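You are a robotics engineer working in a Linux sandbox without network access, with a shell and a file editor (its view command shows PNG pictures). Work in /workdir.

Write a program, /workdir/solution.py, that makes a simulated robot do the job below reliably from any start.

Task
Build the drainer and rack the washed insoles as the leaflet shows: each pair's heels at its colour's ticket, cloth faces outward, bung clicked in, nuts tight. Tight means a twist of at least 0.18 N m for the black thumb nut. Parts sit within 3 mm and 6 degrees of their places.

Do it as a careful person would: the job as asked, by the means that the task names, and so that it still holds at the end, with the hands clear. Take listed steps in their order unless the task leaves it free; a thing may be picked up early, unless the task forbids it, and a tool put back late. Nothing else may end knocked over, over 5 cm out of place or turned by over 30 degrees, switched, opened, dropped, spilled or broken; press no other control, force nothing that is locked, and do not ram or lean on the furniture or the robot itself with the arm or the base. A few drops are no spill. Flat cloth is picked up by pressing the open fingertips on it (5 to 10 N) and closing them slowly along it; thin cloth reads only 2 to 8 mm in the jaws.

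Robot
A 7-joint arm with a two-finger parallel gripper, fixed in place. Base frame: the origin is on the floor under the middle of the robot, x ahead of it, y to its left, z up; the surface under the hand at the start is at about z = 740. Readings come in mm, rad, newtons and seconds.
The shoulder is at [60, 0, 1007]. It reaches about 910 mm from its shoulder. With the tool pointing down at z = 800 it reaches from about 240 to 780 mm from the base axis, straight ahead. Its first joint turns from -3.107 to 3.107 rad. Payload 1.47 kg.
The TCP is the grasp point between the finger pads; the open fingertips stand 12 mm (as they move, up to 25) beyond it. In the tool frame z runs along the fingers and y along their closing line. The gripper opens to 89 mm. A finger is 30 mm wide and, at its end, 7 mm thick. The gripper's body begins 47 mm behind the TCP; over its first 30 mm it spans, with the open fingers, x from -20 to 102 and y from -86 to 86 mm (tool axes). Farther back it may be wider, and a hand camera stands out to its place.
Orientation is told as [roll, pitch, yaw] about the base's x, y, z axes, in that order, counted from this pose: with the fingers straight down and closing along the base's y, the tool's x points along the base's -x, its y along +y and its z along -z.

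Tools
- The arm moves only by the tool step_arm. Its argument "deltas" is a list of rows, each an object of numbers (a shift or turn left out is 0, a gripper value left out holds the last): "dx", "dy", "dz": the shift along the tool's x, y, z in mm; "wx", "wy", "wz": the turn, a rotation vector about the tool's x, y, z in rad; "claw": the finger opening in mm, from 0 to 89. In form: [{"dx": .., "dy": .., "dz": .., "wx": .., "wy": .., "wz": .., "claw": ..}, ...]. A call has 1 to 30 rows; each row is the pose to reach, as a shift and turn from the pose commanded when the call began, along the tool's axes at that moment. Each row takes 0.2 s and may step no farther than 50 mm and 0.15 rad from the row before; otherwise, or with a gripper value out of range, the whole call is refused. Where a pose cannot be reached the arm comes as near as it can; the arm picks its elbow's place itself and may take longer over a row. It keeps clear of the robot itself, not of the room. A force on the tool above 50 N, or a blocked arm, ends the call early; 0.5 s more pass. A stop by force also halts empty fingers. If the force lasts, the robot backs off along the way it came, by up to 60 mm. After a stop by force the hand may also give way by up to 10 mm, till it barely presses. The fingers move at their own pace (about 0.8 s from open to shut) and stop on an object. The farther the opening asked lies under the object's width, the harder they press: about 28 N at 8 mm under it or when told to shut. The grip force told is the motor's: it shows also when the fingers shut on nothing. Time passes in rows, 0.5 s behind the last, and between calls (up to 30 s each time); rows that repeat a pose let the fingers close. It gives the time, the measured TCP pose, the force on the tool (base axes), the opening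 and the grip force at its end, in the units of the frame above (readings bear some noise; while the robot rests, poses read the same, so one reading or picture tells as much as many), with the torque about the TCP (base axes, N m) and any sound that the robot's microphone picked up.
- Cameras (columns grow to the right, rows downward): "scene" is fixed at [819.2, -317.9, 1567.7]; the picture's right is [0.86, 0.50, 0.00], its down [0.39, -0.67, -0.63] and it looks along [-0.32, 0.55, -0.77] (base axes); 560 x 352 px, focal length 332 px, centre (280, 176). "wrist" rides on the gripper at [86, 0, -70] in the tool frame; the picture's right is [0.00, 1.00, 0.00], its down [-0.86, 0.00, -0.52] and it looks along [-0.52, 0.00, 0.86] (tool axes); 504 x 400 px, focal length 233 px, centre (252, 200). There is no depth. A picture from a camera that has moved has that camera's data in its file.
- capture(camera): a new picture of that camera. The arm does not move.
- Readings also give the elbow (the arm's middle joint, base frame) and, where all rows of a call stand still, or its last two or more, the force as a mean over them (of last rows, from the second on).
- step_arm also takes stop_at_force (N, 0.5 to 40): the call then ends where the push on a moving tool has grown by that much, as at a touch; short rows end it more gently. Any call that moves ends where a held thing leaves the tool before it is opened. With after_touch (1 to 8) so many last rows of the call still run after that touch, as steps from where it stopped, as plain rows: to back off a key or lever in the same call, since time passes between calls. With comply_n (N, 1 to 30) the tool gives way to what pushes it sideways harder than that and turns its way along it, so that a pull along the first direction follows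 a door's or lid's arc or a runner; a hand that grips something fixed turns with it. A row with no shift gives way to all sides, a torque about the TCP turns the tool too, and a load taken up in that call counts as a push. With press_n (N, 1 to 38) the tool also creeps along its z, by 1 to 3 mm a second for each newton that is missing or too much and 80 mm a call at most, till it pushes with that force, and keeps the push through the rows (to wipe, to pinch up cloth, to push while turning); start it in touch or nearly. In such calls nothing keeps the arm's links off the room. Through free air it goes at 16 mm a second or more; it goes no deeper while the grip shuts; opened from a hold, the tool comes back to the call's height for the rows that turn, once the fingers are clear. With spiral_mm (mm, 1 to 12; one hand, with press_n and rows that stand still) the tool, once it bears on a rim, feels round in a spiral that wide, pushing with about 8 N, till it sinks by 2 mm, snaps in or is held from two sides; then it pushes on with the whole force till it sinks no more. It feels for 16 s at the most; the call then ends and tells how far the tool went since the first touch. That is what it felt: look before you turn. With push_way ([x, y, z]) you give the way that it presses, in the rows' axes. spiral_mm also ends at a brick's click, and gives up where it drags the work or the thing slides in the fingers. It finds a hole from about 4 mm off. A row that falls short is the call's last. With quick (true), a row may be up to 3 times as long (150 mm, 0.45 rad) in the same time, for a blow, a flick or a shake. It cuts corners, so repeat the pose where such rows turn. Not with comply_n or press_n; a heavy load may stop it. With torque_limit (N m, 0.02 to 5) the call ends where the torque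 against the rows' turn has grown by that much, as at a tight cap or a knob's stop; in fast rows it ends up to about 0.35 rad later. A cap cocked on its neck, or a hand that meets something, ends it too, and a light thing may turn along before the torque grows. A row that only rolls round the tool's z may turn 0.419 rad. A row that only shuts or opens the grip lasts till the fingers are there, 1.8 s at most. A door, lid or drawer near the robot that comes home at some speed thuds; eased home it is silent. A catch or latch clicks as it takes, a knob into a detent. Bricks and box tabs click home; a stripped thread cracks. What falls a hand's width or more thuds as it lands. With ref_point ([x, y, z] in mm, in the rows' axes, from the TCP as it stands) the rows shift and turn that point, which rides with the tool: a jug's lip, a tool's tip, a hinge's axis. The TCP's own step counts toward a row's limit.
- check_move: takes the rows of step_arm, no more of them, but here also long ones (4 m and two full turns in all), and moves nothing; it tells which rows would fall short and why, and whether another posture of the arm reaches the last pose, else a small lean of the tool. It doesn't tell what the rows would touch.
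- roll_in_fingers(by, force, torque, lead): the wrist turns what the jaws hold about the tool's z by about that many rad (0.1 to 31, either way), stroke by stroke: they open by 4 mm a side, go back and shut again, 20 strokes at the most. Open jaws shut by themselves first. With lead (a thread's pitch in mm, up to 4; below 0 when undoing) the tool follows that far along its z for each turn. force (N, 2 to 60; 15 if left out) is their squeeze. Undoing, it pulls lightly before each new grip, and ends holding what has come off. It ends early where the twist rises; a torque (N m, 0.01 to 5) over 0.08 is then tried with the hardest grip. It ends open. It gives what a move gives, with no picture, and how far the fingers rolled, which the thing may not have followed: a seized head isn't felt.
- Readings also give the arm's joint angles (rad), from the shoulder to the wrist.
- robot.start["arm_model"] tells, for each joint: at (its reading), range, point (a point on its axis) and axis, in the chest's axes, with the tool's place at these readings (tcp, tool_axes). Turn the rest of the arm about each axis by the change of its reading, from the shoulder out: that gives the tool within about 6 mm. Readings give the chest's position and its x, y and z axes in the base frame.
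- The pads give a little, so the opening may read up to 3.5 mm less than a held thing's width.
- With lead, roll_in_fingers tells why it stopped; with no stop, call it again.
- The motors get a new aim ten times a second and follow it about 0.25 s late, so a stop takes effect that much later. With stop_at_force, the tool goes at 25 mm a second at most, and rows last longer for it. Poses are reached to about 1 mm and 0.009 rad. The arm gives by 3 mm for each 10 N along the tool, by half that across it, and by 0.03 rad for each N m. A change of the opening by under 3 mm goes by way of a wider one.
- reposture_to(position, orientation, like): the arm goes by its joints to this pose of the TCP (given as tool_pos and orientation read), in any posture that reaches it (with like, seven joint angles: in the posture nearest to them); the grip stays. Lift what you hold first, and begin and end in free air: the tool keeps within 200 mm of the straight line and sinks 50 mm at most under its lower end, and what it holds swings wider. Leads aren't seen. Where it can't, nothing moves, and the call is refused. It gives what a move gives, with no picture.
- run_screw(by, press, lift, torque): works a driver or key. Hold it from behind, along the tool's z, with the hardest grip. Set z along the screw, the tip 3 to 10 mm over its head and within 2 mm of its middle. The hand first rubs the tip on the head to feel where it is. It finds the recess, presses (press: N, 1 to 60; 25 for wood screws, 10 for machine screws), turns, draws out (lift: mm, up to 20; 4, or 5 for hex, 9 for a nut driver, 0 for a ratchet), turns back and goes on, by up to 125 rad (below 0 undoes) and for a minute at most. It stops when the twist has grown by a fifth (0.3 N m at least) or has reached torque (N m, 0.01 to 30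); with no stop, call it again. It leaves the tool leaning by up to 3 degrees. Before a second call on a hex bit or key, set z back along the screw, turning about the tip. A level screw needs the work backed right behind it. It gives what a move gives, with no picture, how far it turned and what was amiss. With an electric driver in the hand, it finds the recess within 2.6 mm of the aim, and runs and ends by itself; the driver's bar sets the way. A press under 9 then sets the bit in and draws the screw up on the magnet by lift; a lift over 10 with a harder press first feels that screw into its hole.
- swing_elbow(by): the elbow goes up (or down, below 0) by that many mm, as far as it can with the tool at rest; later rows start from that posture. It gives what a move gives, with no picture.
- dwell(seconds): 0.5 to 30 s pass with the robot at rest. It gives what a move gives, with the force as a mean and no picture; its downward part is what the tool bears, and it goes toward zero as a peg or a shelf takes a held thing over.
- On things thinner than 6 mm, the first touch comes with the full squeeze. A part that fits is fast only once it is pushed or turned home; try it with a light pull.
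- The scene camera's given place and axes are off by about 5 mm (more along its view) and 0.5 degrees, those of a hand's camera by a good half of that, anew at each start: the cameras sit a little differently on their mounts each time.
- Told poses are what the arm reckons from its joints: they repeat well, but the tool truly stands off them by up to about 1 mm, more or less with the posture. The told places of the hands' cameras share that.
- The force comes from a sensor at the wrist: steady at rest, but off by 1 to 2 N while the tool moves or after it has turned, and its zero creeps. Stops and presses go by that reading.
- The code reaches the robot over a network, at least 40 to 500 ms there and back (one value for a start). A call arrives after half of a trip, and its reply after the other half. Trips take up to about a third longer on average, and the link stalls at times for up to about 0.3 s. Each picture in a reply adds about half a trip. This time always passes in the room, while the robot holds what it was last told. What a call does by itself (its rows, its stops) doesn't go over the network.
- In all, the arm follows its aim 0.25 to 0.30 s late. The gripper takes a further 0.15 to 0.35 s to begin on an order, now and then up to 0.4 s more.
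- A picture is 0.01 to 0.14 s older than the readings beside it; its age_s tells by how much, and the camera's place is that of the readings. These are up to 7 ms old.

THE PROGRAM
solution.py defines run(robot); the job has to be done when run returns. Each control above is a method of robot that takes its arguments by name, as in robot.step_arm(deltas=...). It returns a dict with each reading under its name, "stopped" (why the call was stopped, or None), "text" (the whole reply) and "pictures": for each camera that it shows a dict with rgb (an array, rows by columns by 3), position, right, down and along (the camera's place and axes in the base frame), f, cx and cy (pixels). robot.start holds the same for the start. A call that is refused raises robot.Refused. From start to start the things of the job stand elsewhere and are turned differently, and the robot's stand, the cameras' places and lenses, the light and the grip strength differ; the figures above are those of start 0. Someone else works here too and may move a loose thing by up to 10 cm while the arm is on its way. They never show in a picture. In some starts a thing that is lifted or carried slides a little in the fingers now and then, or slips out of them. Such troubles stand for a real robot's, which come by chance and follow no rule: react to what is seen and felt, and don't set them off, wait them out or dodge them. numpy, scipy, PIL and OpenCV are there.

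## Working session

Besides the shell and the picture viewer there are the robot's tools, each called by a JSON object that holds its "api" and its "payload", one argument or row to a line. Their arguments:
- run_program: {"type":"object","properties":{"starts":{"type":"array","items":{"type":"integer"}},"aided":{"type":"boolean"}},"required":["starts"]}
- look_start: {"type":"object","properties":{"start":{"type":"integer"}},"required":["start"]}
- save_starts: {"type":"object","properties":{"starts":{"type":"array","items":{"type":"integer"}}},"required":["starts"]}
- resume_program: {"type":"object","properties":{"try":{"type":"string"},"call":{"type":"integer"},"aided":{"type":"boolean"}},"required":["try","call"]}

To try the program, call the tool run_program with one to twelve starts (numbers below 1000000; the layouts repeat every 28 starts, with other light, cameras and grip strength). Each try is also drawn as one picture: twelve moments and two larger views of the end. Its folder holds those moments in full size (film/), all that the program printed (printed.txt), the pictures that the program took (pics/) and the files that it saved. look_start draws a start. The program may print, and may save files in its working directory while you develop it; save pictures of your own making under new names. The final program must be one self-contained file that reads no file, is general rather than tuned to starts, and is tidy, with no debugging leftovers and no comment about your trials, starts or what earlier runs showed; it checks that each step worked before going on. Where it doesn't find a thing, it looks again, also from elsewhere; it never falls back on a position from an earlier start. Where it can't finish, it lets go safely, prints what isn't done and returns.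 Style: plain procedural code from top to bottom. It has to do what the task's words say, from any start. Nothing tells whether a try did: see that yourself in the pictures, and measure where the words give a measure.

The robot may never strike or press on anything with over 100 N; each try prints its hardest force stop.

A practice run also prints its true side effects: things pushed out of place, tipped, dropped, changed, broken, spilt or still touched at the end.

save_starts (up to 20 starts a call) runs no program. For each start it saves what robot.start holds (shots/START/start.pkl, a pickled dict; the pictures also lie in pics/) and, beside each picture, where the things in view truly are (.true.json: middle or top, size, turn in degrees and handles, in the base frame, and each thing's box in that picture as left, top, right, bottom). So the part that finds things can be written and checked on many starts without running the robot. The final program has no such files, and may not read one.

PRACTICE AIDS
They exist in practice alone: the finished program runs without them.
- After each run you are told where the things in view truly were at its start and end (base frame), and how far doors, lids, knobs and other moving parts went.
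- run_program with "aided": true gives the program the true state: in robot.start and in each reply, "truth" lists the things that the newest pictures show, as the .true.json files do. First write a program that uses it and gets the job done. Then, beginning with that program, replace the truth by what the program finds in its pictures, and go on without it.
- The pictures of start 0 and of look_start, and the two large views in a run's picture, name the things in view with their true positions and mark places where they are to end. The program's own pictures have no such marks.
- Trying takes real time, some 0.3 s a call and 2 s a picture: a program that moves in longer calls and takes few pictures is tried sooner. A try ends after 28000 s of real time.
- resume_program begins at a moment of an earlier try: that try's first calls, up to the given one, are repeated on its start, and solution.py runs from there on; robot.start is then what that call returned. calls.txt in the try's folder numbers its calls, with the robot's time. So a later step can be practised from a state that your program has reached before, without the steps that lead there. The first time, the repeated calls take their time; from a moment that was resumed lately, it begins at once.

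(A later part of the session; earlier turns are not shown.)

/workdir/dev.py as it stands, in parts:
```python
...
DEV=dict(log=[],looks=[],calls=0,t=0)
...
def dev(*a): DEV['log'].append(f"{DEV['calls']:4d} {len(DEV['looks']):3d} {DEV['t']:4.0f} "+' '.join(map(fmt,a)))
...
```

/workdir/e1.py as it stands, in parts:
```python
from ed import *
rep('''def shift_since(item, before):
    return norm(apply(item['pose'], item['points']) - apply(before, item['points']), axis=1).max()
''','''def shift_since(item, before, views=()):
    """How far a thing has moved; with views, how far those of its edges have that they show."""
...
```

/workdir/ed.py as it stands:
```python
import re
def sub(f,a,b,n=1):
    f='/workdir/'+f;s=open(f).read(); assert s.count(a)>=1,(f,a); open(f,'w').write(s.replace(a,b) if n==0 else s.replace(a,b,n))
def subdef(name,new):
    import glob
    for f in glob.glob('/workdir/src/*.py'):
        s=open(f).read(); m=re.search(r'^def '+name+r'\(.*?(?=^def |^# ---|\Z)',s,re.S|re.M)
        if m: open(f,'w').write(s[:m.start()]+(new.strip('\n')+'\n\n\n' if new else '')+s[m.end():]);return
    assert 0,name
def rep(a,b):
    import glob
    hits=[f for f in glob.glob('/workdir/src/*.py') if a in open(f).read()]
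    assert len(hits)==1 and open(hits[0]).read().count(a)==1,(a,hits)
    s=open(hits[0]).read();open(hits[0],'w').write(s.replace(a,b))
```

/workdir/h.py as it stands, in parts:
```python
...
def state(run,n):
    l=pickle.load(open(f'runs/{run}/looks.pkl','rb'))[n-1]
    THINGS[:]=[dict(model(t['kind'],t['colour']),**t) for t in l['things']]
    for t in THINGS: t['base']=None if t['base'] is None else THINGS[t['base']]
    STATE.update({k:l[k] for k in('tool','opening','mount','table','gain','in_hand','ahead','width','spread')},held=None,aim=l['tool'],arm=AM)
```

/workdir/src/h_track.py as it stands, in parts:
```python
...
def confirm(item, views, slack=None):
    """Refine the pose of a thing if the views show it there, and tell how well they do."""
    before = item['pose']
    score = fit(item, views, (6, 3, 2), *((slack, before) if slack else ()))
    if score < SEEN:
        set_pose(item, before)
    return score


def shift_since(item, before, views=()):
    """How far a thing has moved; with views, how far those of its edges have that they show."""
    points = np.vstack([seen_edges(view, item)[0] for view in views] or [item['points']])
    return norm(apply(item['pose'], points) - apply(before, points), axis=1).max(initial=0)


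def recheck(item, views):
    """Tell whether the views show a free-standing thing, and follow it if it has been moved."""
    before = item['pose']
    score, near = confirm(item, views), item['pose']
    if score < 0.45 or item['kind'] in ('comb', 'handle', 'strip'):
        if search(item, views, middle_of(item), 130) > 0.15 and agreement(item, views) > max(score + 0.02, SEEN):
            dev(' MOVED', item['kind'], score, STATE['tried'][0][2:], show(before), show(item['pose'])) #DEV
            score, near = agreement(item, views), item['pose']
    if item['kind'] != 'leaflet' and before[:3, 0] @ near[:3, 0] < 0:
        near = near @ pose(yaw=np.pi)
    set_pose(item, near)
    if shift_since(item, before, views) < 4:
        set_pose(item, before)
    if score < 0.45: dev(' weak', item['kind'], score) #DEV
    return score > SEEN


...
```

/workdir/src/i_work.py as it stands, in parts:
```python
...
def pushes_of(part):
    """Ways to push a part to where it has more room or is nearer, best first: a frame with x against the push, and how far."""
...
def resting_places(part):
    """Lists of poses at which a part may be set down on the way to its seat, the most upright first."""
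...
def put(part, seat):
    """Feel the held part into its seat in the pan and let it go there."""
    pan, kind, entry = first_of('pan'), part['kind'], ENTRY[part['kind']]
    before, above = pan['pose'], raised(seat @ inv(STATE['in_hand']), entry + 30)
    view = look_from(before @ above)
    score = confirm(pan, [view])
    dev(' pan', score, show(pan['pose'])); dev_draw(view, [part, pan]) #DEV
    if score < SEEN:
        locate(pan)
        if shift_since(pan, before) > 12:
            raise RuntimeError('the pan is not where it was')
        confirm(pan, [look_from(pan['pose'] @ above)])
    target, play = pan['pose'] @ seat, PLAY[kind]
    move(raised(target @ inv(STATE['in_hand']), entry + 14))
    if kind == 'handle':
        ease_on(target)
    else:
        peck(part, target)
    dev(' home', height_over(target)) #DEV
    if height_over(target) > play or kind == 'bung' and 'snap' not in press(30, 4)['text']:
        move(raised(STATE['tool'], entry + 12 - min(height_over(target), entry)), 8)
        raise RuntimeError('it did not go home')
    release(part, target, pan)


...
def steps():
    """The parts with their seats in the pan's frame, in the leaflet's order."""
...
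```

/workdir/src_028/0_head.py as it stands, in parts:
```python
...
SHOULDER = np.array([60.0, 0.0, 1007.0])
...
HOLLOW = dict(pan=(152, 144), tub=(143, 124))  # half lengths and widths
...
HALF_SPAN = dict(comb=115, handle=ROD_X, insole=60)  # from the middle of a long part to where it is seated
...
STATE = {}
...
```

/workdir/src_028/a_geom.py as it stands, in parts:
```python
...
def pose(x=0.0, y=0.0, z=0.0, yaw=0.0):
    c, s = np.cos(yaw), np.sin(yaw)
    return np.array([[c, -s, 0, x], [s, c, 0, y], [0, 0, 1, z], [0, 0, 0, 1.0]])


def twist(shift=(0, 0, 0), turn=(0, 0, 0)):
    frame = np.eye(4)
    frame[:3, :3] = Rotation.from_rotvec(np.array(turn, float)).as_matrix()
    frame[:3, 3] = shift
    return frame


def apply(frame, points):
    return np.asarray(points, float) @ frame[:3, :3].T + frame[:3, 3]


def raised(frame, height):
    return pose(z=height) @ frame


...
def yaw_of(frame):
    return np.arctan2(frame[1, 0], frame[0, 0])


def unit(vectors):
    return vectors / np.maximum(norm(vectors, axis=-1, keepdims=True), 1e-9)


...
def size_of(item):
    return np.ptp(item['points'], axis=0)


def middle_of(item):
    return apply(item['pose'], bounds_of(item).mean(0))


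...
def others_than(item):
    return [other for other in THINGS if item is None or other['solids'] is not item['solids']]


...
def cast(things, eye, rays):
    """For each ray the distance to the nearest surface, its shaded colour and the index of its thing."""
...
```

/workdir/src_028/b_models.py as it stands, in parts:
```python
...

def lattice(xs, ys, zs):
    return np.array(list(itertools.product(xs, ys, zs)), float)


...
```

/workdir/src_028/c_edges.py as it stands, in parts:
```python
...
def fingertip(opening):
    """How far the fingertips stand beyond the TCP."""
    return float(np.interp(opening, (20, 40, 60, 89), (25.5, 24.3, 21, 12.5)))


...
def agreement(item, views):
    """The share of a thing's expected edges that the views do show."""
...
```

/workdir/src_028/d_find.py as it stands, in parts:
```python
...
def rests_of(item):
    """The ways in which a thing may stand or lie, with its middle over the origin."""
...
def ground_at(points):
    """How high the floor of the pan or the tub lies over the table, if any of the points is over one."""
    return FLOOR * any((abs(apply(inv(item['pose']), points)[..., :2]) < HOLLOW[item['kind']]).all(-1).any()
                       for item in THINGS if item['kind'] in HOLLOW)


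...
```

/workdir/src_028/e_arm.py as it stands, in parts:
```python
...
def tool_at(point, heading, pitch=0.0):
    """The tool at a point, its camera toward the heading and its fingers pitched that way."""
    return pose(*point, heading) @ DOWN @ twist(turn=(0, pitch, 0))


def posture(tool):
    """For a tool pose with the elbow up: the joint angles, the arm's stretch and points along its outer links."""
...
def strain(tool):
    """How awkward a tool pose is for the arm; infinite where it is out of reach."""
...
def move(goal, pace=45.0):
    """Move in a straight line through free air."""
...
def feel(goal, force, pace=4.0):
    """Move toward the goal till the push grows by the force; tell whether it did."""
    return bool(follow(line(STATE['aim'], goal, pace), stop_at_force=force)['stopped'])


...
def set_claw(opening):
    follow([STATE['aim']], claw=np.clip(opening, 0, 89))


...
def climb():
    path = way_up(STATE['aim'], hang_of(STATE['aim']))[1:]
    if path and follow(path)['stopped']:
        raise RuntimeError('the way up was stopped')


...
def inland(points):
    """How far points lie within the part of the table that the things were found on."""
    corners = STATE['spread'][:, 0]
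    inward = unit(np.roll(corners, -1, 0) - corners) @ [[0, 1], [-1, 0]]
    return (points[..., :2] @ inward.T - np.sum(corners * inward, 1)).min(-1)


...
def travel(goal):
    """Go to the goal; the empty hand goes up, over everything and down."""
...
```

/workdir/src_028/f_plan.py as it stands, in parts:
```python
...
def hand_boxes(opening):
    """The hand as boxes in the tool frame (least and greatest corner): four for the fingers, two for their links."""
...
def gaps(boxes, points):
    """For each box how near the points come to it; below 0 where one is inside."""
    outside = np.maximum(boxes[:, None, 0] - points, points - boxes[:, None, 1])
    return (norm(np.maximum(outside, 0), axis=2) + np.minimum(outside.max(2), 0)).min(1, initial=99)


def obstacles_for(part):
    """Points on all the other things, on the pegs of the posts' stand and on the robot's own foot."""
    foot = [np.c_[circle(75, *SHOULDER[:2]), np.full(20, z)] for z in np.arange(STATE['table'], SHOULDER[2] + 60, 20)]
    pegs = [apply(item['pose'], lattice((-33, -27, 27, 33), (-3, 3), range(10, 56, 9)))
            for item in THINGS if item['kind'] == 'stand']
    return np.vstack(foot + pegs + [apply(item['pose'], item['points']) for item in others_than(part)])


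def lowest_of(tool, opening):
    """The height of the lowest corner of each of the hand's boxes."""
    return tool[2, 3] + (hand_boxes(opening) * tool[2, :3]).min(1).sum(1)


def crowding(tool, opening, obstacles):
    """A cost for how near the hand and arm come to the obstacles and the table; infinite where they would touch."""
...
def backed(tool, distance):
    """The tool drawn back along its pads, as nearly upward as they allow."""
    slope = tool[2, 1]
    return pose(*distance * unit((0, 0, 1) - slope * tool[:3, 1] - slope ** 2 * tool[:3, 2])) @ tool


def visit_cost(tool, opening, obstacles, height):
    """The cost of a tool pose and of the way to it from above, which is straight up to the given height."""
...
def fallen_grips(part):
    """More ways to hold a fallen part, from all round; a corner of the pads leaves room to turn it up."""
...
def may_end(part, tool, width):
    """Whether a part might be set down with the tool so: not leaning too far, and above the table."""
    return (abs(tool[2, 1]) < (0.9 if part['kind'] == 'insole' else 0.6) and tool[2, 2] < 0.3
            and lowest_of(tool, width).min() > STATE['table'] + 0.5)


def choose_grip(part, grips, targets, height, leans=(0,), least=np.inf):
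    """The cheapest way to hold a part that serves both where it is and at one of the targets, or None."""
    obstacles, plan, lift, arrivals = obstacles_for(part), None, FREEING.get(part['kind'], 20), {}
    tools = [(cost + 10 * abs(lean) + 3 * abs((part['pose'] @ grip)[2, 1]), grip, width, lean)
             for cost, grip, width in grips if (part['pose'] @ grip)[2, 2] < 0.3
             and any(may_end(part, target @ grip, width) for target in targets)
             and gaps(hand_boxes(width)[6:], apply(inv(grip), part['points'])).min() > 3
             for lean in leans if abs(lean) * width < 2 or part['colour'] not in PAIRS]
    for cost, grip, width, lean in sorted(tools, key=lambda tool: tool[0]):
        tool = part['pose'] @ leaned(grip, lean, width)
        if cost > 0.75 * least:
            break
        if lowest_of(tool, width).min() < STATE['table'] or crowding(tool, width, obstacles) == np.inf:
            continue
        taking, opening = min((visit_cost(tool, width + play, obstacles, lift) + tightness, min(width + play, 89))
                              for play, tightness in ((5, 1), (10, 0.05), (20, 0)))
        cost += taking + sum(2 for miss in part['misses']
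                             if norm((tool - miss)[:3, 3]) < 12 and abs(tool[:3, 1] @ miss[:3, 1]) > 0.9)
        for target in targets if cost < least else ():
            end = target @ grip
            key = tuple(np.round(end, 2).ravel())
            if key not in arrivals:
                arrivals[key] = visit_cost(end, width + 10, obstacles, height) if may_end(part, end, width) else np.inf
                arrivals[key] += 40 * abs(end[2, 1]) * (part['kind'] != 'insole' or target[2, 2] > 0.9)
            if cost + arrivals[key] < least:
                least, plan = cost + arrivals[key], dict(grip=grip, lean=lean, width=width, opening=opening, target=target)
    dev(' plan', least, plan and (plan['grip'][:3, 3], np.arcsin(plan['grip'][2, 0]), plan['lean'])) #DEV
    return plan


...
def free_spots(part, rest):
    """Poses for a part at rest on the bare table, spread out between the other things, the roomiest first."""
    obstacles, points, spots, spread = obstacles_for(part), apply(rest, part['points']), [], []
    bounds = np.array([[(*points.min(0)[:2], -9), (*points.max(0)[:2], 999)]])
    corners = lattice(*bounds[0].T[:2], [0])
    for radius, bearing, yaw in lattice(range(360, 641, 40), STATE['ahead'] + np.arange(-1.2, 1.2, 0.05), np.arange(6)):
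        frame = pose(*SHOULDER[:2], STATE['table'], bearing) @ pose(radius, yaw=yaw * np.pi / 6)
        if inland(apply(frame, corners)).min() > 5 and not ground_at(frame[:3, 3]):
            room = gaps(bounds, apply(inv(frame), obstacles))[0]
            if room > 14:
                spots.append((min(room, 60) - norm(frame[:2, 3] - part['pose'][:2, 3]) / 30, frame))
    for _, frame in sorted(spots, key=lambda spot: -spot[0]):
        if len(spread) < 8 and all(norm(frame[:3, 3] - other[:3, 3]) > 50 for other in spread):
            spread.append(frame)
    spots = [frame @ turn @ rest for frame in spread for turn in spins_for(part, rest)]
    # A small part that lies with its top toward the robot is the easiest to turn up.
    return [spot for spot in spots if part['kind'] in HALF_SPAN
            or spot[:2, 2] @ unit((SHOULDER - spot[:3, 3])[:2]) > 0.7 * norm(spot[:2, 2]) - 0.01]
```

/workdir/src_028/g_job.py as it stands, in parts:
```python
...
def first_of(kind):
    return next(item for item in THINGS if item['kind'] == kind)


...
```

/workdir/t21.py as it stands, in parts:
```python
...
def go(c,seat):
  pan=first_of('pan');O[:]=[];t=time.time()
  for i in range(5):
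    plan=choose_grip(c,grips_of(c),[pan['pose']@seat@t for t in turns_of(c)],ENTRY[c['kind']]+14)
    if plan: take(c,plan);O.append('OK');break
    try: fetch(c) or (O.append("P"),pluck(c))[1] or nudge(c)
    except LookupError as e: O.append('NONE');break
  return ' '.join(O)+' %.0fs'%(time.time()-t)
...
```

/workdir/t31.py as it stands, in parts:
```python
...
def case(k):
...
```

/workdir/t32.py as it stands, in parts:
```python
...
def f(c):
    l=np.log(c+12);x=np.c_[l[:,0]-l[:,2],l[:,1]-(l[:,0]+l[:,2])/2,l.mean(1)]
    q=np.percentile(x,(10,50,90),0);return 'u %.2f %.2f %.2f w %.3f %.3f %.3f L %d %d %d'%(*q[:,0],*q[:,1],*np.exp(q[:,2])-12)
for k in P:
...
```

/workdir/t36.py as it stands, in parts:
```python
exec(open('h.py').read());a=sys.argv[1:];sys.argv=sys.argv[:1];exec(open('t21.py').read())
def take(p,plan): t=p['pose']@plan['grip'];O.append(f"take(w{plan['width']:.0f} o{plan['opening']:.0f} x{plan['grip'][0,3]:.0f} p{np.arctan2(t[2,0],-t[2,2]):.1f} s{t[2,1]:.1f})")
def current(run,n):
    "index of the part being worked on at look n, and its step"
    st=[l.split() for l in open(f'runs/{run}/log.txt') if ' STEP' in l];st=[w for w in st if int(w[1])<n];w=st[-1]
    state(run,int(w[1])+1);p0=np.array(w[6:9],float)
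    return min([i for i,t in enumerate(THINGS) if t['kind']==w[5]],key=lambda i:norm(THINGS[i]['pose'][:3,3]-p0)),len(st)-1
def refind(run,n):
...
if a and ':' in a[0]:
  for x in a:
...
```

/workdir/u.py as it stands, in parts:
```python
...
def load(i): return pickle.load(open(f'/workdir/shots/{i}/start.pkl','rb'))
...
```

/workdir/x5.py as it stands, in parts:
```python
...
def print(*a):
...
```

```bash
cd /workdir && export OMP_NUM_THREADS=1 && cat > e2.py <<'E'
from ed import *
subdef('shift_since','''def shift_since(item, before):
    return norm(apply(item['pose'], item['points']) - apply(before, item['points']), axis=1).max()
''')
rep("    if shift_since(item, before, views) < 4:\n","    # A corner of the pan or the tub may fit a little better elsewhere by chance.\n    if shift_since(item, before) < 4 or item['kind'] in HOLLOW and score < unmoved + 0.15:\n")
rep('''    before = item['pose']
    score, near = confirm''','''    before, unmoved = item['pose'], agreement(item, views)
    score, near = confirm''')
rep("shift_since(pan, before) > 12","shift_since(pan, before) > 15")
subdef('nudge','''def pushers_of(part, frame, obstacles):
    """Poses of the shut hand with its lowest fingertip just behind a part, the most upright first."""
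    points, tools = apply(part['pose'], part['points']), []
    side = int(apply(inv(frame), points)[:, 1].max() / 40)
    ways = lattice(np.arange(-side, side + 1) * 40, np.arange(12) * np.pi / 6, np.arange(-3, 7) * 0.15, np.arange(-3, 4) * 0.25)
    for along, heading, pitch, lean in sorted(ways, key=lambda way: norm(way * (0.01, 0, 1, 1.5)) + abs(np.sin(2 * way[1])) / 3):
        tool = tool_at((0, along, 2), heading, pitch) @ twist(turn=(lean, 0, 0))
        tool = frame @ tool @ pose(*np.sign(np.round(tool[2, :2], 2)) * (15, 11), -fingertip(4))
        while gaps(hand_boxes(4), apply(inv(tool), points)).min() < 4:
            tool = pose(*2 * frame[:3, 0]) @ tool
        if crowding(tool, 4, obstacles) < np.inf and visit_cost(tool, 4, obstacles, 20) < np.inf:
            tools.append(tool)
            if len(tools) == 12:
                break
    return tools


def nudge(part):
    """Push a part that no grip can reach along the ground, with the fingertips behind it."""
    obstacles, pushers = obstacles_for(part), {}
    for frame, distance in pushes_of(part):
        if yaw_of(frame) not in pushers:
            pushers[yaw_of(frame)] = pushers_of(part, frame, obstacles)
        for tool in pushers[yaw_of(frame)]:
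            path = [pose(*-push * frame[:3, 0]) @ tool for push in np.linspace(distance + 5, 0, int(distance / 15) + 2)]
            if all(visit_cost(step, 4, obstacles, 20) < np.inf for step in path):
                dev(' NUDGE', -distance * frame[:2, 0], tool[:3, 2]) #DEV
                climb()
                set_claw(4)
                travel(backed(tool, 20))
                if feel(tool, 4):
                    move(raised(STATE['aim'], 2))
                feel(raised(path[0], (STATE['aim'] - tool)[2, 3]), 5)
                move(backed(STATE['aim'], 20))
                return
    raise LookupError(f"no way to grip the {part['colour']} {part['kind']} was found")
''')
rep("abs(lean) * width < 2 or","abs(lean) * width < 1.5 or")
E
python e2.py && timeout 500 python t36.py 028_start26:80 028_start26:73
```

```text
Traceback (most recent call last):
  File "/workdir/t36.py", line 14, in <module>
    print(x,'%.0f'%np.degrees(np.arccos(min(part['pose'][2,2],1))),go(part,seat),flush=True)
                                                                   ~~^^^^^^^^^^^
  File "<string>", line 15, in go
  File "/workdir/src/i_work.py", line 150, in nudge
    pushers[yaw_of(frame)] = pushers_of(part, frame, obstacles)
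                             ~~~~~~~~~~^^^^^^^^^^^^^^^^^^^^^^^^
  File "/workdir/src/i_work.py", line 132, in pushers_of
    ways = lattice(np.arange(-side, side + 1) * 40, np.arange(12) * np.pi / 6, np.arange(-3, 7) * 0.15, np.arange(-3, 4) * 0.25)
TypeError: lattice() takes 3 positional arguments but 4 were given
```

```bash
cd /workdir && export OMP_NUM_THREADS=1 && python - <<'E'
from ed import *
rep('''def lattice(xs, ys, zs):
    return np.array(list(itertools.product(xs, ys, zs)), float)''','''def lattice(*ranges):
    return np.array(list(itertools.product(*ranges)), float)''')
E
timeout 500 python t36.py 028_start26:80 028_start26:73
cat > t51.py <<'E'
exec(open('h.py').read());a=sys.argv[1:];sys.argv=sys.argv[:1];exec(open('t36.py').read().replace("a=sys.argv[1:];",""))
from scipy.spatial import cKDTree
ks=eval(a[0]);where=a[1];rng=np.random.default_rng(int(a[2]));N=int(a[3])
runs=[os.path.basename(r) for r in sorted(glob.glob('runs/028_*')) if '26' not in r]
for it in range(N):
    run=rng.choice(runs);k=rng.choice(ks)
    st=[l.split() for l in open(f'runs/{run}/log.txt') if ' STEP' in l]
    state(run,int(st[k][1])+1);part,seat=steps()[k];pan=first_of('pan');src=middle_of(part);dst=(pan['pose']@seat)[:3,3]
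    tree=cKDTree(obstacles_for(part));part['base']=None
    while True:
        if where=='pan': c=apply(pan['pose'],(rng.uniform(-148,148),rng.uniform(-118,140),0))
        else: c=src+(dst-src)*rng.uniform(0,1)+rng.normal(0,50,3)
        rests=rests_of(part);rest=rests[rng.integers(part['kind']!='nut' and part['kind']!='handle',len(rests))]
        if part['kind']=='nut' and rng.random()<.7: rest=rests[0]
        if (where=='pan')!=bool(ground_at(c)) or inland(c)<-10: continue
        part['pose']=pose(*c[:2],STATE['table']+ground_at(c),rng.uniform(0,6.28))@rest
        P=apply(part['pose'],part['points'])
        dirs=np.tile([0,0,-1.],(1,1))
        if tree.query(P)[0].min()>3 and all(cast(others_than(part),p+(0,0,300),dirs)[0][0]>299.5 for p in P[::max(len(P)//25,1)]): break
    loc=apply(inv(pan['pose']),middle_of(part))
    print(it,run[9:],k,part['kind'],np.int32(loc[:2]),'%.0f'%np.degrees(np.arccos(min(part['pose'][2,2],1))),go(part,seat),flush=True)
E
(timeout 500 python t51.py '[3,4,5,6]' pan 0 24 > v/o1.txt 2>&1 &) ; timeout 500 python t51.py '[3,4,5,6]' table 0 24 > v/o2.txt 2>&1; sleep 20; cat v/o1.txt v/o2.txt | sed 's/take([^)]*)/T/g'
```

```text
028_start26:80 90 P NONE 22s
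028_start26:73 90 P nudge[23 -8] take(w24 o44 x0 p1.2 s-0.0) OK 9s
0 35 5 ticket [ 92 117] 90 T down(0.0,0) T down(0.0,0) T down(0.0,0) T down(1.0,0) T OK 15s
1 9 5 ticket [-56   7] 90 T down(0.0,0) T down(0.0,0) T down(0.0,0) T down(0.0,0) T down(0.0,0) 11s
2 143 6 ticket [-77 108] 90 P T down(0.0,0) T down(0.0,0) T down(0.0,0) T down(0.0,0) T down(0.0,0) 12s
3 33 4 ticket [-103   -1] 90 P NONE 23s
4 33 3 ticket [-39 -90] 90 T down(0.0,0) T down(0.0,0) T down(0.0,0) T down(0.0,0) T down(0.0,0) 10s
5 34 6 ticket [95  5] 90 P nudge[-22 -10] T OK 29s
6 35 6 ticket [-16 122] 90 T down(0.0,0) T down(1.0,0) T OK 9s
7 34 5 ticket [-76 111] 90 T down(0.0,0) T down(1.0,0) T OK 8s
8 18 3 ticket [91 26] 90 P nudge[-18 -17] T OK 24s
9 27 4 ticket [-38  24] 90 P T down(0.0,0) T down(0.0,0) T down(0.0,0) T down(0.0,0) T down(0.0,0) 11s
10 143 6 ticket [-104  -13] 90 P NONE 21s
11 9 3 ticket [ 95 -10] 90 P nudge[ 0 24] T OK 16s
12 18 3 ticket [-110  105] 90 T down(1.0,0) T OK 4s
13 31 4 ticket [107 109] 90 T down(1.0,0) T OK 4s
14 32 4 ticket [112  91] 90 P T down(0.0,0) T down(1.0,0) T OK 7s
15 31 6 ticket [121  26] 90 P NONE 17s
0 35 5 ticket [199 -87] 90 T down(1.0,0) T OK 4s
1 33 3 ticket [   3 -186] 90 T down(0.0,0) T down(0.0,0) T down(0.0,0) T down(0.0,0) T down(0.0,0) 10s
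2 143 5 ticket [251 -44] 90 T down(0.0,0) T down(0.0,0) T down(0.0,0) T down(0.0,0) T down(0.0,0) 11s
3 20 3 ticket [ 196 -114] 90 T down(0.0,0) T down(0.0,0) T down(0.0,0) T down(0.0,0) T down(0.0,0) 12s
4 35 4 ticket [213 -45] 90 T down(0.0,0) T down(1.0,0) T OK 7s
5 35 3 ticket [209 -33] 90 T down(0.0,0) T down(0.0,0) T down(1.0,0) T OK 10s
6 35 4 ticket [ 178 -120] 90 T down(0.0,0) T down(0.0,0) T down(0.0,0) T down(0.0,0) T down(0.0,0) 16s
7 9 3 ticket [238 -84] 90 T down(1.0,0) T OK 5s
8 27 5 ticket [334 -71] 90 T down(1.0,0) T OK 4s
9 27 4 ticket [201 -20] 90 T down(0.0,0) T down(0.0,0) T down(0.0,0) T down(0.0,0) P nudge[-29 -18] 12s
10 32 4 ticket [ 170 -137] 90 T down(0.0,0) T down(1.0,0) T OK 6s
11 20 3 ticket [221 -90] 90 T down(0.0,0) T down(0.0,0) T down(0.0,0) T down(0.0,0) T down(0.0,0) 12s
12 27 5 ticket [205 -52] 90 T down(0.0,0) T down(0.0,0) T down(0.0,0) T down(0.0,0) T down(0.0,0) 13s
13 31 3 ticket [285 -28] 90 T down(0.0,0) T down(1.0,0) T OK 7s
14 27 4 ticket [ 163 -150] 90 T down(0.0,0) T down(0.0,0) T down(0.0,0) T down(0.0,0) T down(0.0,0) 10s
15 27 6 ticket [205 -76] 90 T down(0.0,0) T down(0.0,0) T down(0.0,0) T down(0.0,0) T down(0.0,0) 10s
16 34 4 ticket [124 196] 90 T down(0.0,0) T down(1.0,0) T OK 8s
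17 35 3 ticket [283 -84] 90 T down(0.0,0) T down(1.0,0) T OK 6s
18 18 4 ticket [ 96 228] 90 T down(1.0,0) T OK 2s
19 35 3 ticket [193 -77] 90 T down(0.0,0) T down(0.0,0) T down(0.0,0) T down(0.0,0) T down(0.0,0) 14s
20 34 6 ticket [112 194] 90 T down(1.0,0) T OK 6s
21 21 3 ticket [ 32 235] 90 T down(1.0,0) T OK 3s
22 9 5 ticket [263 -87] 90 T down(0.0,0) T down(0.0,0) T down(0.0,0) T down(0.0,0) T down(0.0,0) 13s
23 9 6 ticket [ 175 -110] 90 T down(0.0,0) T down(0.0,0) T down(0.0,0) T down(0.0,0) T down(1.0,0) 12s
```

```bash
cd /workdir && export OMP_NUM_THREADS=1 && head -4 v/o2.txt; cat >> t51.py <<'E'
    if len(a)>4 and it==int(a[4]): print('\n'.join(l[14:] for l in DEV['log']));pickle.dump((run,k,part['pose']),open('v/case.pkl','wb'));break
    DEV['log'].clear()
E
timeout 200 python t51.py '[3,4,5,6]' table 0 24 1
```

```text
0 35 5 ticket [199 -87] 90 take(w24 o44 x0 p-0.6 s0.0) down(1.0,0) take(w6 o26 x8 p0.6 s0.0) OK 4s
1 33 3 ticket [   3 -186] 90 take(w24 o44 x0 p-0.3 s-0.0) down(0.0,0) take(w24 o44 x0 p-0.3 s-0.0) down(0.0,0) take(w24 o44 x0 p-0.6 s-0.0) down(0.0,0) take(w24 o44 x0 p-0.6 s-0.0) down(0.0,0) take(w24 o44 x0 p-0.5 s-0.0) down(0.0,0) 10s
2 143 5 ticket [251 -44] 90 take(w24 o44 x0 p-0.3 s-0.0) down(0.0,0) take(w24 o44 x0 p-0.3 s-0.0) down(0.0,0) take(w24 o34 x0 p-0.3 s-0.0) down(0.0,0) take(w24 o34 x0 p-0.2 s-0.0) down(0.0,0) take(w24 o34 x0 p-0.1 s-0.0) down(0.0,0) 11s
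3 20 3 ticket [ 196 -114] 90 take(w24 o44 x0 p0.0 s-0.0) down(0.0,0) take(w24 o44 x0 p-0.6 s-0.0) down(0.0,0) take(w24 o34 x0 p-0.3 s-0.0) down(0.0,0) take(w24 o34 x0 p-0.1 s-0.0) down(0.0,0) take(w24 o44 x0 p0.0 s0.0) down(0.0,0) 12s
0 35 5 ticket [199 -87] 90 take(w24 o44 x0 p-0.6 s0.0) down(1.0,0) take(w6 o26 x8 p0.6 s0.0) OK 4s
1 33 3 ticket [   3 -186] 90 take(w24 o44 x0 p-0.3 s-0.0) down(0.0,0) take(w24 o44 x0 p-0.3 s-0.0) down(0.0,0) take(w24 o44 x0 p-0.6 s-0.0) down(0.0,0) take(w24 o44 x0 p-0.6 s-0.0) down(0.0,0) take(w24 o44 x0 p-0.5 s-0.0) down(0.0,0) 10s
 plan inf None
 plan 5 None
 plan 1.07 ([ 0. 26.89 36.17] -1.29 0.00)
 FETCH 660.6 272.1 743.0 -80.2 0.00 [-0.28 -0.05 -0.96]
 plan inf None
 plan 5 None
 plan 1.05 ([ 0. 26.89 36.17] -1.29 0.00)
 FETCH 595.2 66.5 743.0 -97.4 0.00 [-0.28 0.04 -0.96]
 plan inf None
 plan 5 None
 plan 1.33 ([ 0. 27.54 28.35] -1.00 0.00)
 FETCH 598.5 -30.8 743.0 -78.8 0.00 [-0.53 -0.1 -0.84]
 plan inf None
 plan 5 None
 plan 1.18 ([ 0. 27.54 28.35] -1.00 0.00)
 FETCH 591.7 225.1 743.0 -38.0 0.00 [-0.33 -0.43 -0.84]
 plan inf None
 plan 5 None
 plan 1.23 ([ 0. 27.59 30.32] -1.07 0.00)
 FETCH 533.6 158.4 743.0 -85.9 0.00 [-0.48 -0.03 -0.88]
```

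```bash
cd /workdir && export OMP_NUM_THREADS=1 && diff <(cat src_026/e_arm.py src_026/f_plan.py) <(cat src/e_arm.py src/f_plan.py) | head -120; cat > t52.py <<'E'
exec(open('h.py').read());a=[];exec(open('t36.py').read().replace("a=sys.argv[1:];",""))
run,k,P=pickle.load(open('v/case.pkl','rb'))
st=[l.split() for l in open(f'runs/{run}/log.txt') if ' STEP' in l]
state(run,int(st[k][1])+1);part,seat=steps()[k];part['pose']=P;part['base']=None
R=resting_places(part);print([len(r) for r in R]);print([ (int(norm((f[:3,3]-SHOULDER)[:2]))) for f in R[0][::8]], norm((P[:3,3]-SHOULDER)[:2]))
obs=obstacles_for(part)
for c,g,w in fallen_grips(part):
    t=P@g
    if w==24 and t[2,2]<.3 and c==1:
        a=visit_cost(t,34,obs,20);b=[visit_cost(s@g,34,obs,25) if may_end(part,s@g,w) else np.inf for s in R[0]]
        if min(a,min(b))<np.inf: print(g[:3,3],'%.2f'%np.arctan2(t[2,0],-t[2,2]),'%.2f %.2f %.2f'%(a,strain(t),min(b)), (lowest_of(t,34)-STATE['table']).min().round(1),posture(t)[0])
E
python t52.py
```

```text
37c37,38
<     if not 140 < stretch < 641 or not 0.2 < joints[5] < 2.9 or abs(joints[6]) > 2.95 or folded:
---
>     wrung = abs(joints[4]) > 2.5 or not 0.2 + 0.2 * abs(joints[4]) < joints[5] < 2.9 or abs(joints[6]) > 2.95
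>     if not 140 < stretch < 641 or wrung or folded:
89c90,91
<         held['pose'], STATE['held'] = STATE['tool'] @ STATE['in_hand'], None
---
>         held['pose'] = STATE['tool'] @ STATE['in_hand']
>         STATE.update(held=None, fell=True)
117c119
<         follow([STATE['aim'] @ twist(0.8 * lag[:3, 3], 0.8 * turn_of(lag))])
---
>         follow([STATE['aim'] @ twist(np.clip(0.8 * lag[:3, 3], -4, 4), np.clip(0.8 * turn_of(lag), -0.05, 0.05))])
202,204c204,208
< def inland(point):
<     """How far a point lies within the part of the table that the things were found on."""
<     return cv2.pointPolygonTest(STATE['spread'], (float(point[0]), float(point[1])), True)
---
> def inland(points):
>     """How far points lie within the part of the table that the things were found on."""
>     corners = STATE['spread'][:, 0]
>     inward = unit(np.roll(corners, -1, 0) - corners) @ [[0, 1], [-1, 0]]
>     return (points[..., :2] @ inward.T - np.sum(corners * inward, 1)).min(-1)
355c359,360
<                  nut=[(0, (0, 0, z), 0, 27, 4.5, 1) for z in (2.7, 10)] + [(0, (0, 0, 6.3), 0, 27, 0, 3.5)],
---
>                  nut=[(1.5, (0, 0, z), 0, 27, 4.5, 1) for z in (2.7, 10)]
>                  + [(0, (0, 0, 6.3), 0, 27, corner, 3.5) for corner in (0, 7)],
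368a374,385
> def rough_grips(part):
>     """Grips from above across a small part in any direction, to get it out of a tight place; it may turn in the jaws."""
>     points, grips = apply(part['pose'], part['points']), []
>     low = max(points[:, 2].min() + 1.8, points[:, 2].max() - 15)
>     for heading, pitch, side in lattice(np.arange(24) * np.pi / 12, np.arange(-3, 4) * 0.14, (-12, -6, 0, 6, 12)):
>         frame = pose(*middle_of(part)[:2], 0, heading)
>         width = 2 * round(abs(apply(inv(frame), points)[:, 1]).max())
>         tool = frame @ grip_at(side, low, 0, pitch, 13, width)
>         grips.append((2 + 3 * abs(pitch) + abs(side) / 10, inv(part['pose']) @ tool, width))
>     return grips
> 
> 
395c412,413
<              and gaps(hand_boxes(width)[6:], apply(inv(grip), part['points'])).min() > 3 for lean in leans]
---
>              and gaps(hand_boxes(width)[6:], apply(inv(grip), part['points'])).min() > 3
>              for lean in leans if abs(lean) * width < 1.5 or part['colour'] not in PAIRS]
417a436,441
> def present_rest(part):
>     """The part tilted as it is now, resting with its middle over the origin."""
>     lowest = apply(part['pose'], part['points'])[:, 2].min()
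>     return pose(yaw=-yaw_of(part['pose'])) @ pose(*-middle_of(part)[:2], -lowest) @ part['pose']
> 
> 
431c455
<         if min(map(inland, apply(frame, corners))) > 5 and not ground_at(frame[:3, 3]):
---
>         if inland(apply(frame, corners)).min() > 5 and not ground_at(frame[:3, 3]):
[64, 17]
[560, 520, 640, 480, 520, 520, 520, 600] 499.3453472945854
[ 0.   27.35 26.39] -0.64 0.78 0.02 inf 1.6 [0.27 0.79 0.   1.48 0.12 1.5  0.16]
[ 0.   27.54 28.35] -0.57 0.26 0.01 inf 1.7 [0.28 0.72 0.   1.59 0.12 1.39 0.16]
[ 0.   27.59 30.32] -0.50 0.10 0.01 inf 1.8 [0.29 0.65 0.   1.7  0.11 1.28 0.16]
[ 0.   27.49 32.29] -0.43 0.08 0.01 inf 1.8 [0.3  0.59 0.   1.79 0.1  1.18 0.17]
[ 0.   27.26 34.24] -0.36 0.05 0.01 inf 1.9 [0.31 0.53 0.   1.89 0.09 1.07 0.18]
[ 0.   26.89 36.17] -0.29 0.02 0.01 inf 2.0 [0.31 0.48 0.   1.98 0.08 0.97 0.19]
[ 0.   26.38 38.08] -0.21 0.02 0.01 inf 2.1 [0.32 0.43 0.   2.06 0.07 0.86 0.2 ]
[ 0.   25.74 39.94] -0.14 0.22 0.01 inf 2.2 [0.33 0.39 0.   2.14 0.05 0.75 0.22]
[ 0.   24.96 41.75] -0.07 0.43 0.01 inf 2.3 [0.34 0.35 0.   2.22 0.03 0.64 0.24]
[ 0.   24.06 43.5 ] 0.00 0.61 0.01 inf 2.4 [0.35 0.31 0.   2.29 0.   0.53 0.28]
[ 0.    9.34 55.96] 0.71 inf inf 0.33 -16.1 [ 0.37  0.29  0.    2.46 -2.55  0.36  2.81]
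[ 0.    7.47 56.56] 0.79 inf inf 0.03 -17.6 [ 0.41  0.29  0.    2.51 -2.6   0.47  2.89]
[ 0.    5.55 57.02] 0.86 inf inf 0.03 -18.9 [ 0.44  0.3   0.    2.55 -2.64  0.59  2.95]
[ 0.    3.61 57.35] 0.93 inf inf 0.00 -20.2 [ 0.47  0.31  0.    2.59 -2.65  0.71  3.  ]
[ 0.    1.65 57.54] 1.00 inf inf 0.00 -21.3 [ 0.49  0.34  0.    2.62 -2.66  0.84  3.04]
[-0.   -0.32 57.59] 1.07 inf inf 0.00 -22.3 [ 0.52  0.38  0.    2.65 -2.66  0.97  3.08]
[-0.   -2.29 57.49] 1.14 inf inf 0.00 -23.2 [ 0.55  0.43  0.    2.66 -2.65  1.1   3.12]
[-0.   -4.24 57.26] 1.21 inf inf 0.00 -30.4 [ 0.59  0.49  0.    2.67 -2.63  1.23 -3.13]
[-0.   -6.17 56.89] 1.29 inf inf 0.00 -38.5 [ 0.62  0.56  0.    2.67 -2.61  1.36 -3.09]
[-0.   -8.08 56.38] 1.36 inf inf 0.00 -46.4 [ 0.64  0.64  0.    2.66 -2.58  1.49 -3.06]
[-0.   -9.94 55.74] 1.43 inf inf 0.00 -54.1 [ 0.67  0.71  0.    2.64 -2.55  1.6  -3.02]
[ -0.   -11.75  54.96] 1.50 inf inf 0.00 -61.5 [ 0.7   0.8   0.    2.61 -2.51  1.71 -2.99]
[ -0.   -13.5   54.06] 1.57 inf inf 0.00 -68.5 [ 0.72  0.88  0.    2.57 -2.47  1.81 -2.95]
[ -0.   -15.18  53.04] 1.64 inf 0.87 0.00 -79.0 [ 0.74  0.96  0.    2.53 -2.43  1.91 -2.92]
[ -0.   -16.79  51.89] 1.71 inf 0.94 0.00 -89.0 [ 0.75  1.04  0.    2.48 -2.39  1.99 -2.89]
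[ -0.   -18.31  50.64] 1.78 inf 1.01 0.00 -98.6 [ 0.76  1.11  0.    2.42 -2.35  2.07 -2.86]
[ -0.   -19.73  49.28] 1.86 inf 1.07 0.05 -107.6 [ 0.76  1.18  0.    2.36 -2.32  2.15 -2.84]
[ 0.   24.06 16.5 ] 0.00 0.01 0.01 inf 2.4 [0.33 0.38 0.   2.19 0.   0.57 0.26]
[ 0.   24.96 18.25] 0.07 0.02 0.01 inf 2.3 [ 0.34  0.35  0.    2.27 -0.04  0.46  0.3 ]
[ 0.   25.74 20.06] 0.14 0.03 0.02 inf 2.2 [ 0.34  0.32  0.    2.33 -0.11  0.35  0.36]
[ 0.   26.38 21.92] 0.21 0.06 0.03 inf 2.1 [ 0.33  0.3   0.    2.4  -0.22  0.25  0.47]
[ 0.   25.96 39.34] 0.86 inf inf 0.37 1.5 [ 0.4   0.26  0.    2.51 -2.62  0.51  2.9 ]
[ 0.   25.23 41.17] 0.93 inf inf 0.03 1.4 [ 0.43  0.27  0.    2.55 -2.64  0.63  2.95]
[ 0.   24.36 42.94] 1.00 inf inf 0.00 1.4 [ 0.46  0.28  0.    2.6  -2.66  0.76  3.  ]
[ 0.   23.38 44.65] 1.07 inf inf 0.00 1.4 [ 0.49  0.31  0.    2.63 -2.66  0.89  3.03]
[ 0.   22.27 46.28] 1.14 inf inf 0.00 1.4 [ 0.52  0.34  0.    2.66 -2.66  1.02  3.07]
[ 0.   21.06 47.83] 1.21 inf inf 0.00 -5.1 [ 0.56  0.39  0.    2.68 -2.64  1.15  3.11]
[ 0.   19.73 49.28] 1.29 inf inf 0.00 -12.6 [ 0.59  0.45  0.    2.69 -2.63  1.29 -3.14]
[ 0.   18.31 50.64] 1.36 inf inf 0.00 -20.1 [ 0.62  0.52  0.    2.69 -2.6   1.42 -3.1 ]
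[ 0.   16.79 51.89] 1.43 inf inf 0.00 -27.4 [ 0.65  0.6   0.    2.68 -2.57  1.55 -3.07]
[ 0.   15.18 53.04] 1.50 inf inf 0.00 -34.5 [ 0.68  0.68  0.    2.67 -2.53  1.67 -3.03]
[ 0.   13.5  54.06] 1.57 inf inf 0.00 -41.5 [ 0.71  0.76  0.    2.64 -2.49  1.78 -2.99]
[ 0.   11.75 54.96] 1.64 inf 0.87 0.00 -52.0 [ 0.74  0.85  0.    2.6  -2.44  1.88 -2.95]
[ 0.    9.94 55.74] 1.71 inf 0.94 0.00 -62.3 [ 0.76  0.93  0.    2.55 -2.39  1.97 -2.91]
[ 0.    8.08 56.38] 1.78 inf 1.00 0.00 -72.2 [ 0.77  1.01  0.    2.5  -2.34  2.06 -2.87]
[ 0.    6.17 56.89] 1.86 inf 1.07 0.00 -81.7 [ 0.79  1.09  0.    2.44 -2.3   2.14 -2.84]
[ 0.    6.17 56.89] -1.86 inf 1.02 0.00 -142.5 [ 0.79  1.09  0.    2.44 -2.3   2.14  0.3 ]
[ 0.    8.08 56.38] -1.78 inf 0.95 0.00 -132.2 [ 0.77  1.01  0.    2.5  -2.34  2.06  0.27]
[ 0.    9.94 55.74] -1.71 inf 0.89 0.00 -121.2 [ 0.76  0.93  0.    2.55 -2.39  1.97  0.23]
[ 0.   11.75 54.96] -1.64 inf 0.82 0.00 -109.7 [ 0.74  0.85  0.    2.6  -2.44  1.88  0.2 ]
[ 0.   13.5  54.06] -1.57 inf 0.75 0.00 -97.5 [ 0.71  0.76  0.    2.64 -2.49  1.78  0.16]
[ 0.   15.18 53.04] -1.50 inf inf 0.00 -90.1 [ 0.68  0.68  0.    2.67 -2.53  1.67  0.12]
[ 0.   16.79 51.89] -1.43 inf inf 0.00 -82.2 [ 0.65  0.6   0.    2.68 -2.57  1.55  0.08]
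[ 0.   18.31 50.64] -1.36 inf inf 0.00 -73.9 [ 0.62  0.52  0.    2.69 -2.6   1.42  0.04]
[ 0.   19.73 49.28] -1.29 inf inf 0.05 -65.2 [ 0.59  0.45  0.    2.69 -2.63  1.29  0.  ]
[ 0.   21.06 47.83] -1.21 inf inf 0.13 -56.2 [ 0.56  0.39  0.    2.68 -2.64  1.15 -0.04]
[ 0.   22.27 46.28] -1.14 inf inf 0.15 -46.9 [ 0.52  0.34  0.    2.66 -2.66  1.02 -0.07]
[ 0.   23.38 44.65] -1.07 inf inf 0.15 -37.3 [ 0.49  0.31  0.    2.63 -2.66  0.89 -0.11]
[ 0.   24.36 42.94] -1.00 inf inf 0.15 -27.4 [ 0.46  0.28  0.    2.6  -2.66  0.76 -0.15]
[ 0.   25.23 41.17] -0.93 inf inf 0.16 -17.5 [ 0.43  0.27  0.    2.55 -2.64  0.63 -0.19]
[ 0.   25.96 39.34] -0.86 inf inf 0.18 -7.9 [ 0.4   0.26  0.    2.51 -2.62  0.51 -0.25]
[ 0.   26.56 37.47] -0.79 inf inf 0.18 0.6 [ 0.37  0.26  0.    2.46 -2.57  0.4  -0.32]
[ 0.   27.02 35.55] -0.71 inf inf 0.21 1.6 [ 0.34  0.28  0.    2.41 -2.5   0.29 -0.42]
[ 0.   27.35 33.61] -0.64 inf inf 0.22 1.6 [ 0.31  0.29  0.    2.36 -2.42  0.2  -0.52]
[ 0.   27.54 31.65] -0.57 inf inf 0.36 1.7 [ 0.33  0.33  0.    2.25 -2.62  0.14 -0.3 ]
[ 0.   27.59 29.68] -0.50 inf inf 0.94 1.8 [ 0.33  0.37  0.    2.17 -2.66  0.17 -0.27]
[ 0.   26.38 21.92] -0.21 0.15 0.08 inf 2.1 [ 0.33  0.3   0.    2.4  -0.22  0.25 -2.67]
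[ 0.   25.74 20.06] -0.14 0.13 0.07 inf 2.2 [ 0.34  0.32  0.    2.33 -0.11  0.35 -2.78]
[ 0.   24.96 18.25] -0.07 0.12 0.06 inf 2.3 [ 0.34  0.35  0.    2.27 -0.04  0.46 -2.84]
[ 0.   24.06 16.5 ] 0.00 0.12 0.06 inf 2.4 [ 0.33  0.38  0.    2.19  0.    0.57 -2.88]
[ -0.   -19.73  49.28] -1.86 inf 1.02 0.00 -168.4 [ 0.76  1.18  0.    2.36 -2.32  2.15  0.3 ]
[ -0.   -18.31  50.64] -1.78 inf 0.95 0.00 -158.6 [ 0.76  1.11  0.    2.42 -2.35  2.07  0.28]
[ -0.   -16.79  51.89] -1.71 inf 0.89 0.00 -148.0 [ 0.75  1.04  0.    2.48 -2.39  1.99  0.25]
[ -0.   -15.18  53.04] -1.64 inf 0.82 0.00 -136.6 [ 0.74  0.96  0.    2.53 -2.43  1.91  0.22]
[ -0.   -13.5   54.06] -1.57 inf 0.75 0.00 -124.5 [ 0.72  0.88  0.    2.57 -2.47  1.81  0.19]
[ -0.   -11.75  54.96] -1.50 inf inf 0.00 -117.0 [ 0.7   0.8   0.    2.61 -2.51  1.71  0.15]
[-0.   -9.94 55.74] -1.43 inf inf 0.00 -109.0 [ 0.67  0.71  0.    2.64 -2.55  1.6   0.12]
[-0.   -8.08 56.38] -1.36 inf inf 0.00 -100.3 [ 0.64  0.64  0.    2.66 -2.58  1.49  0.08]
[-0.   -6.17 56.89] -1.29 inf inf 0.00 -91.1 [ 0.62  0.56  0.    2.67 -2.61  1.36  0.05]
[-0.   -4.24 57.26] -1.21 inf inf 0.07 -81.5 [ 0.59  0.49  0.    2.67 -2.63  1.23  0.01]
[-0.   -2.29 57.49] -1.14 inf inf 0.14 -71.4 [ 0.55  0.43  0.    2.66 -2.65  1.1  -0.02]
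[-0.   -0.32 57.59] -1.07 inf inf 0.14 -61.0 [ 0.52  0.38  0.    2.65 -2.66  0.97 -0.06]
[ 0.    1.65 57.54] -1.00 inf inf 0.16 -50.2 [ 0.49  0.34  0.    2.62 -2.66  0.84 -0.1 ]
[ 0.    3.61 57.35] -0.93 inf inf 0.16 -39.1 [ 0.47  0.31  0.    2.59 -2.65  0.71 -0.14]
[ 0.    5.55 57.02] -0.86 inf inf 0.16 -28.3 [ 0.44  0.3   0.    2.55 -2.64  0.59 -0.19]
[ 0.    7.47 56.56] -0.79 inf inf 0.19 -18.5 [ 0.41  0.29  0.    2.51 -2.6   0.47 -0.25]
[ 0.    9.34 55.96] -0.71 inf inf 0.19 -16.1 [ 0.37  0.29  0.    2.46 -2.55  0.36 -0.33]
[ 0.   11.17 55.23] -0.64 inf inf 0.22 -14.6 [ 0.34  0.29  0.    2.42 -2.47  0.25 -0.44]
[ 0.   12.94 54.36] -0.57 inf inf 0.23 -12.9 [ 0.32  0.31  0.    2.36 -2.45  0.16 -0.47]
[ 0.   14.65 53.38] -0.50 inf inf 0.27 -11.2 [ 0.35  0.35  0.    2.25 -2.68  0.14 -0.22]
[ 0.   16.28 52.27] -0.43 inf inf 0.47 -9.4 [ 0.32  0.38  0.    2.19 -2.62  0.19 -0.31]
[ 0.   17.83 51.06] -0.36 inf inf 0.73 -7.5 [ 0.25  0.38  0.    2.2  -2.23  0.22 -0.76]
[ 0.   19.28 49.73] -0.29 inf inf 1.29 -5.6 [ 0.23  0.28  0.    2.45 -0.99  0.13 -1.99]
[ 0.   24.06 43.5 ] 0.00 0.71 0.06 inf 2.4 [ 0.35  0.31  0.    2.29  0.    0.53 -2.87]
[ 0.   24.96 41.75] 0.07 0.53 0.06 inf 2.3 [ 0.34  0.35  0.    2.22  0.03  0.64 -2.9 ]
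[ 0.   25.74 39.94] 0.14 0.33 0.06 inf 2.2 [ 0.33  0.39  0.    2.14  0.05  0.75 -2.92]
[ 0.   26.38 38.08] 0.21 0.13 0.07 inf 2.1 [ 0.32  0.43  0.    2.06  0.07  0.86 -2.94]
```

```bash
cd /workdir && export OMP_NUM_THREADS=1 && python - <<'E'
from ed import *
rep('''    # A small part that lies with its top toward the robot is the easiest to turn up.
    return [spot for spot in spots if part['kind'] in HALF_SPAN
            or spot[:2, 2] @ unit((SHOULDER - spot[:3, 3])[:2]) > 0.7 * norm(spot[:2, 2]) - 0.01]
''','''    if part['kind'] in HALF_SPAN or abs(rest[2, 2]) > 0.9:
        return spots
    # To be turned up later, a small part must lie so that the hand can come at its top aslant.
    tools = [tool_at(apply(spot, (0, 0, size_of(part)[2])) + (0, 0, 25), np.arctan2(-spot[1, 2], -spot[0, 2]), 0.7)
             for spot in spots]
    return [spot for spot, tool in zip(spots, tools) if visit_cost(tool, 34, obstacles, 20) < 0.6]
''')
E
python -c "
import pickle;print(pickle.load(open('shots/0/start.pkl','rb'))['arm_model']['range'])"
(timeout 500 python t51.py '[0,15,16,18,19]' table 1 30 > v/o1.txt 2>&1 &) ; timeout 500 python t51.py '[3,4,5,6]' table 0 30 > v/o2.txt 2>&1; sleep 100; cat v/o1.txt v/o2.txt | sed 's/take([^)]*)/T/g'
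```

```text
[[-3.05433, 3.05433], [-2.02458, 2.05949], [-3.05433, 3.05433], [-0.05236, 3.15905], [-3.05433, 3.05433], [-1.65806, 3.10669], [-3.05433, 3.05433]]
0 31 16 post [199  19] 90 T down(1.0,0) T OK 17s
1 9 0 bung [339 -19] 108 T down(-0.3,0) T down(0.6,0) T OK 10s
2 32 15 post [421 107] 90 T down(0.0,0) T down(1.0,0) T OK 23s
3 32 15 post [448 130] 90 T down(0.0,0) T down(1.0,0) T OK 21s
4 35 16 post [261  85] 90 T down(1.0,0) T OK 18s
5 20 18 nut [285  -1] 90 T OK 0s
6 21 19 nut [ 57 182] 0 T OK 1s
7 9 15 post [202  16] 90 T down(1.0,0) T OK 6s
8 9 16 post [183  39] 90 T down(1.0,0) T OK 11s
9 18 0 bung [ 61 341] 50 T OK 0s
10 33 0 bung [ 336 -110] 180 T down(-0.3,0) T down(0.6,0) T OK 9s
11 35 19 nut [313 156] 0 T OK 1s
12 18 0 bung [-22 219] 108 P NONE 20s
13 9 0 bung [455 -34] 108 T down(-0.3,0) T down(0.6,0) T OK 13s
14 27 18 nut [274 -13] 90 T down(0.0,0) T OK 3s
15 18 16 post [ 74 181] 90 P nudge[ 20 -14] T OK 15s
16 35 0 bung [ 378 -106] 180 T down(-1.0,0) T down(-0.3,0) T down(0.6,0) T OK 24s
17 21 15 post [-95 232] 90 T down(0.0,0) T down(1.0,0) T OK 14s
18 143 16 post [220   5] 90 T down(1.0,0) T OK 17s
0 35 5 ticket [199 -87] 90 T down(1.0,0) T OK 5s
1 33 3 ticket [   3 -186] 90 P nudge[-16  18] T OK 3s
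2 143 5 ticket [251 -44] 90 P nudge[-19  15] T OK 3s
3 20 3 ticket [ 196 -114] 90 P nudge[14 20] T OK 5s
4 35 4 ticket [213 -45] 90 P nudge[-22  11] T OK 4s
5 35 3 ticket [209 -33] 90 P nudge[24 -3] T OK 4s
6 35 4 ticket [ 178 -120] 90 P nudge[ 66 -53] T OK 4s
7 9 3 ticket [238 -84] 90 T down(1.0,0) T OK 4s
8 27 5 ticket [334 -71] 90 T down(1.0,0) T OK 4s
9 27 4 ticket [201 -20] 90 P nudge[23 -8] T OK 3s
10 32 4 ticket [ 170 -137] 90 P nudge[79 29] T OK 4s
11 20 3 ticket [221 -90] 90 P nudge[-12  21] T OK 3s
12 27 5 ticket [205 -52] 90 P nudge[20 14] T OK 3s
13 31 3 ticket [285 -28] 90 P nudge[-13 -21] T OK 3s
14 27 4 ticket [ 163 -150] 90 P nudge[119  37] T down(1.0,0) T OK 7s
15 27 6 ticket [205 -76] 90 P nudge[23 25] T OK 3s
16 34 4 ticket [124 196] 90 P nudge[ 32 -12] T down(1.0,0) T OK 14s
17 35 3 ticket [283 -84] 90 P nudge[39 51] T OK 5s
18 18 4 ticket [ 96 228] 90 T down(1.0,0) T OK 2s
19 35 3 ticket [193 -77] 90 P nudge[ 22 -10] T OK 4s
20 34 6 ticket [112 194] 90 T down(1.0,0) T OK 5s
21 21 3 ticket [ 32 235] 90 T down(1.0,0) T OK 3s
22 9 5 ticket [263 -87] 90 P nudge[-34  42] T OK 3s
23 9 6 ticket [ 175 -110] 90 P nudge[61 20] T down(1.0,0) T OK 7s
24 9 3 ticket [ 402 -149] 90 T down(1.0,0) T OK 3s
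25 21 3 ticket [100 249] 90 P nudge[ 6 24] T OK 4s
26 27 5 ticket [196 -80] 90 T down(1.0,0) T OK 3s
27 34 3 ticket [219 272] 90 P nudge[ 13 144] T OK 4s
28 9 4 ticket [257 -95] 90 T down(1.0,0) T OK 2s
29 33 5 ticket [ 220 -192] 90 T down(1.0,0) T OK 3s
```

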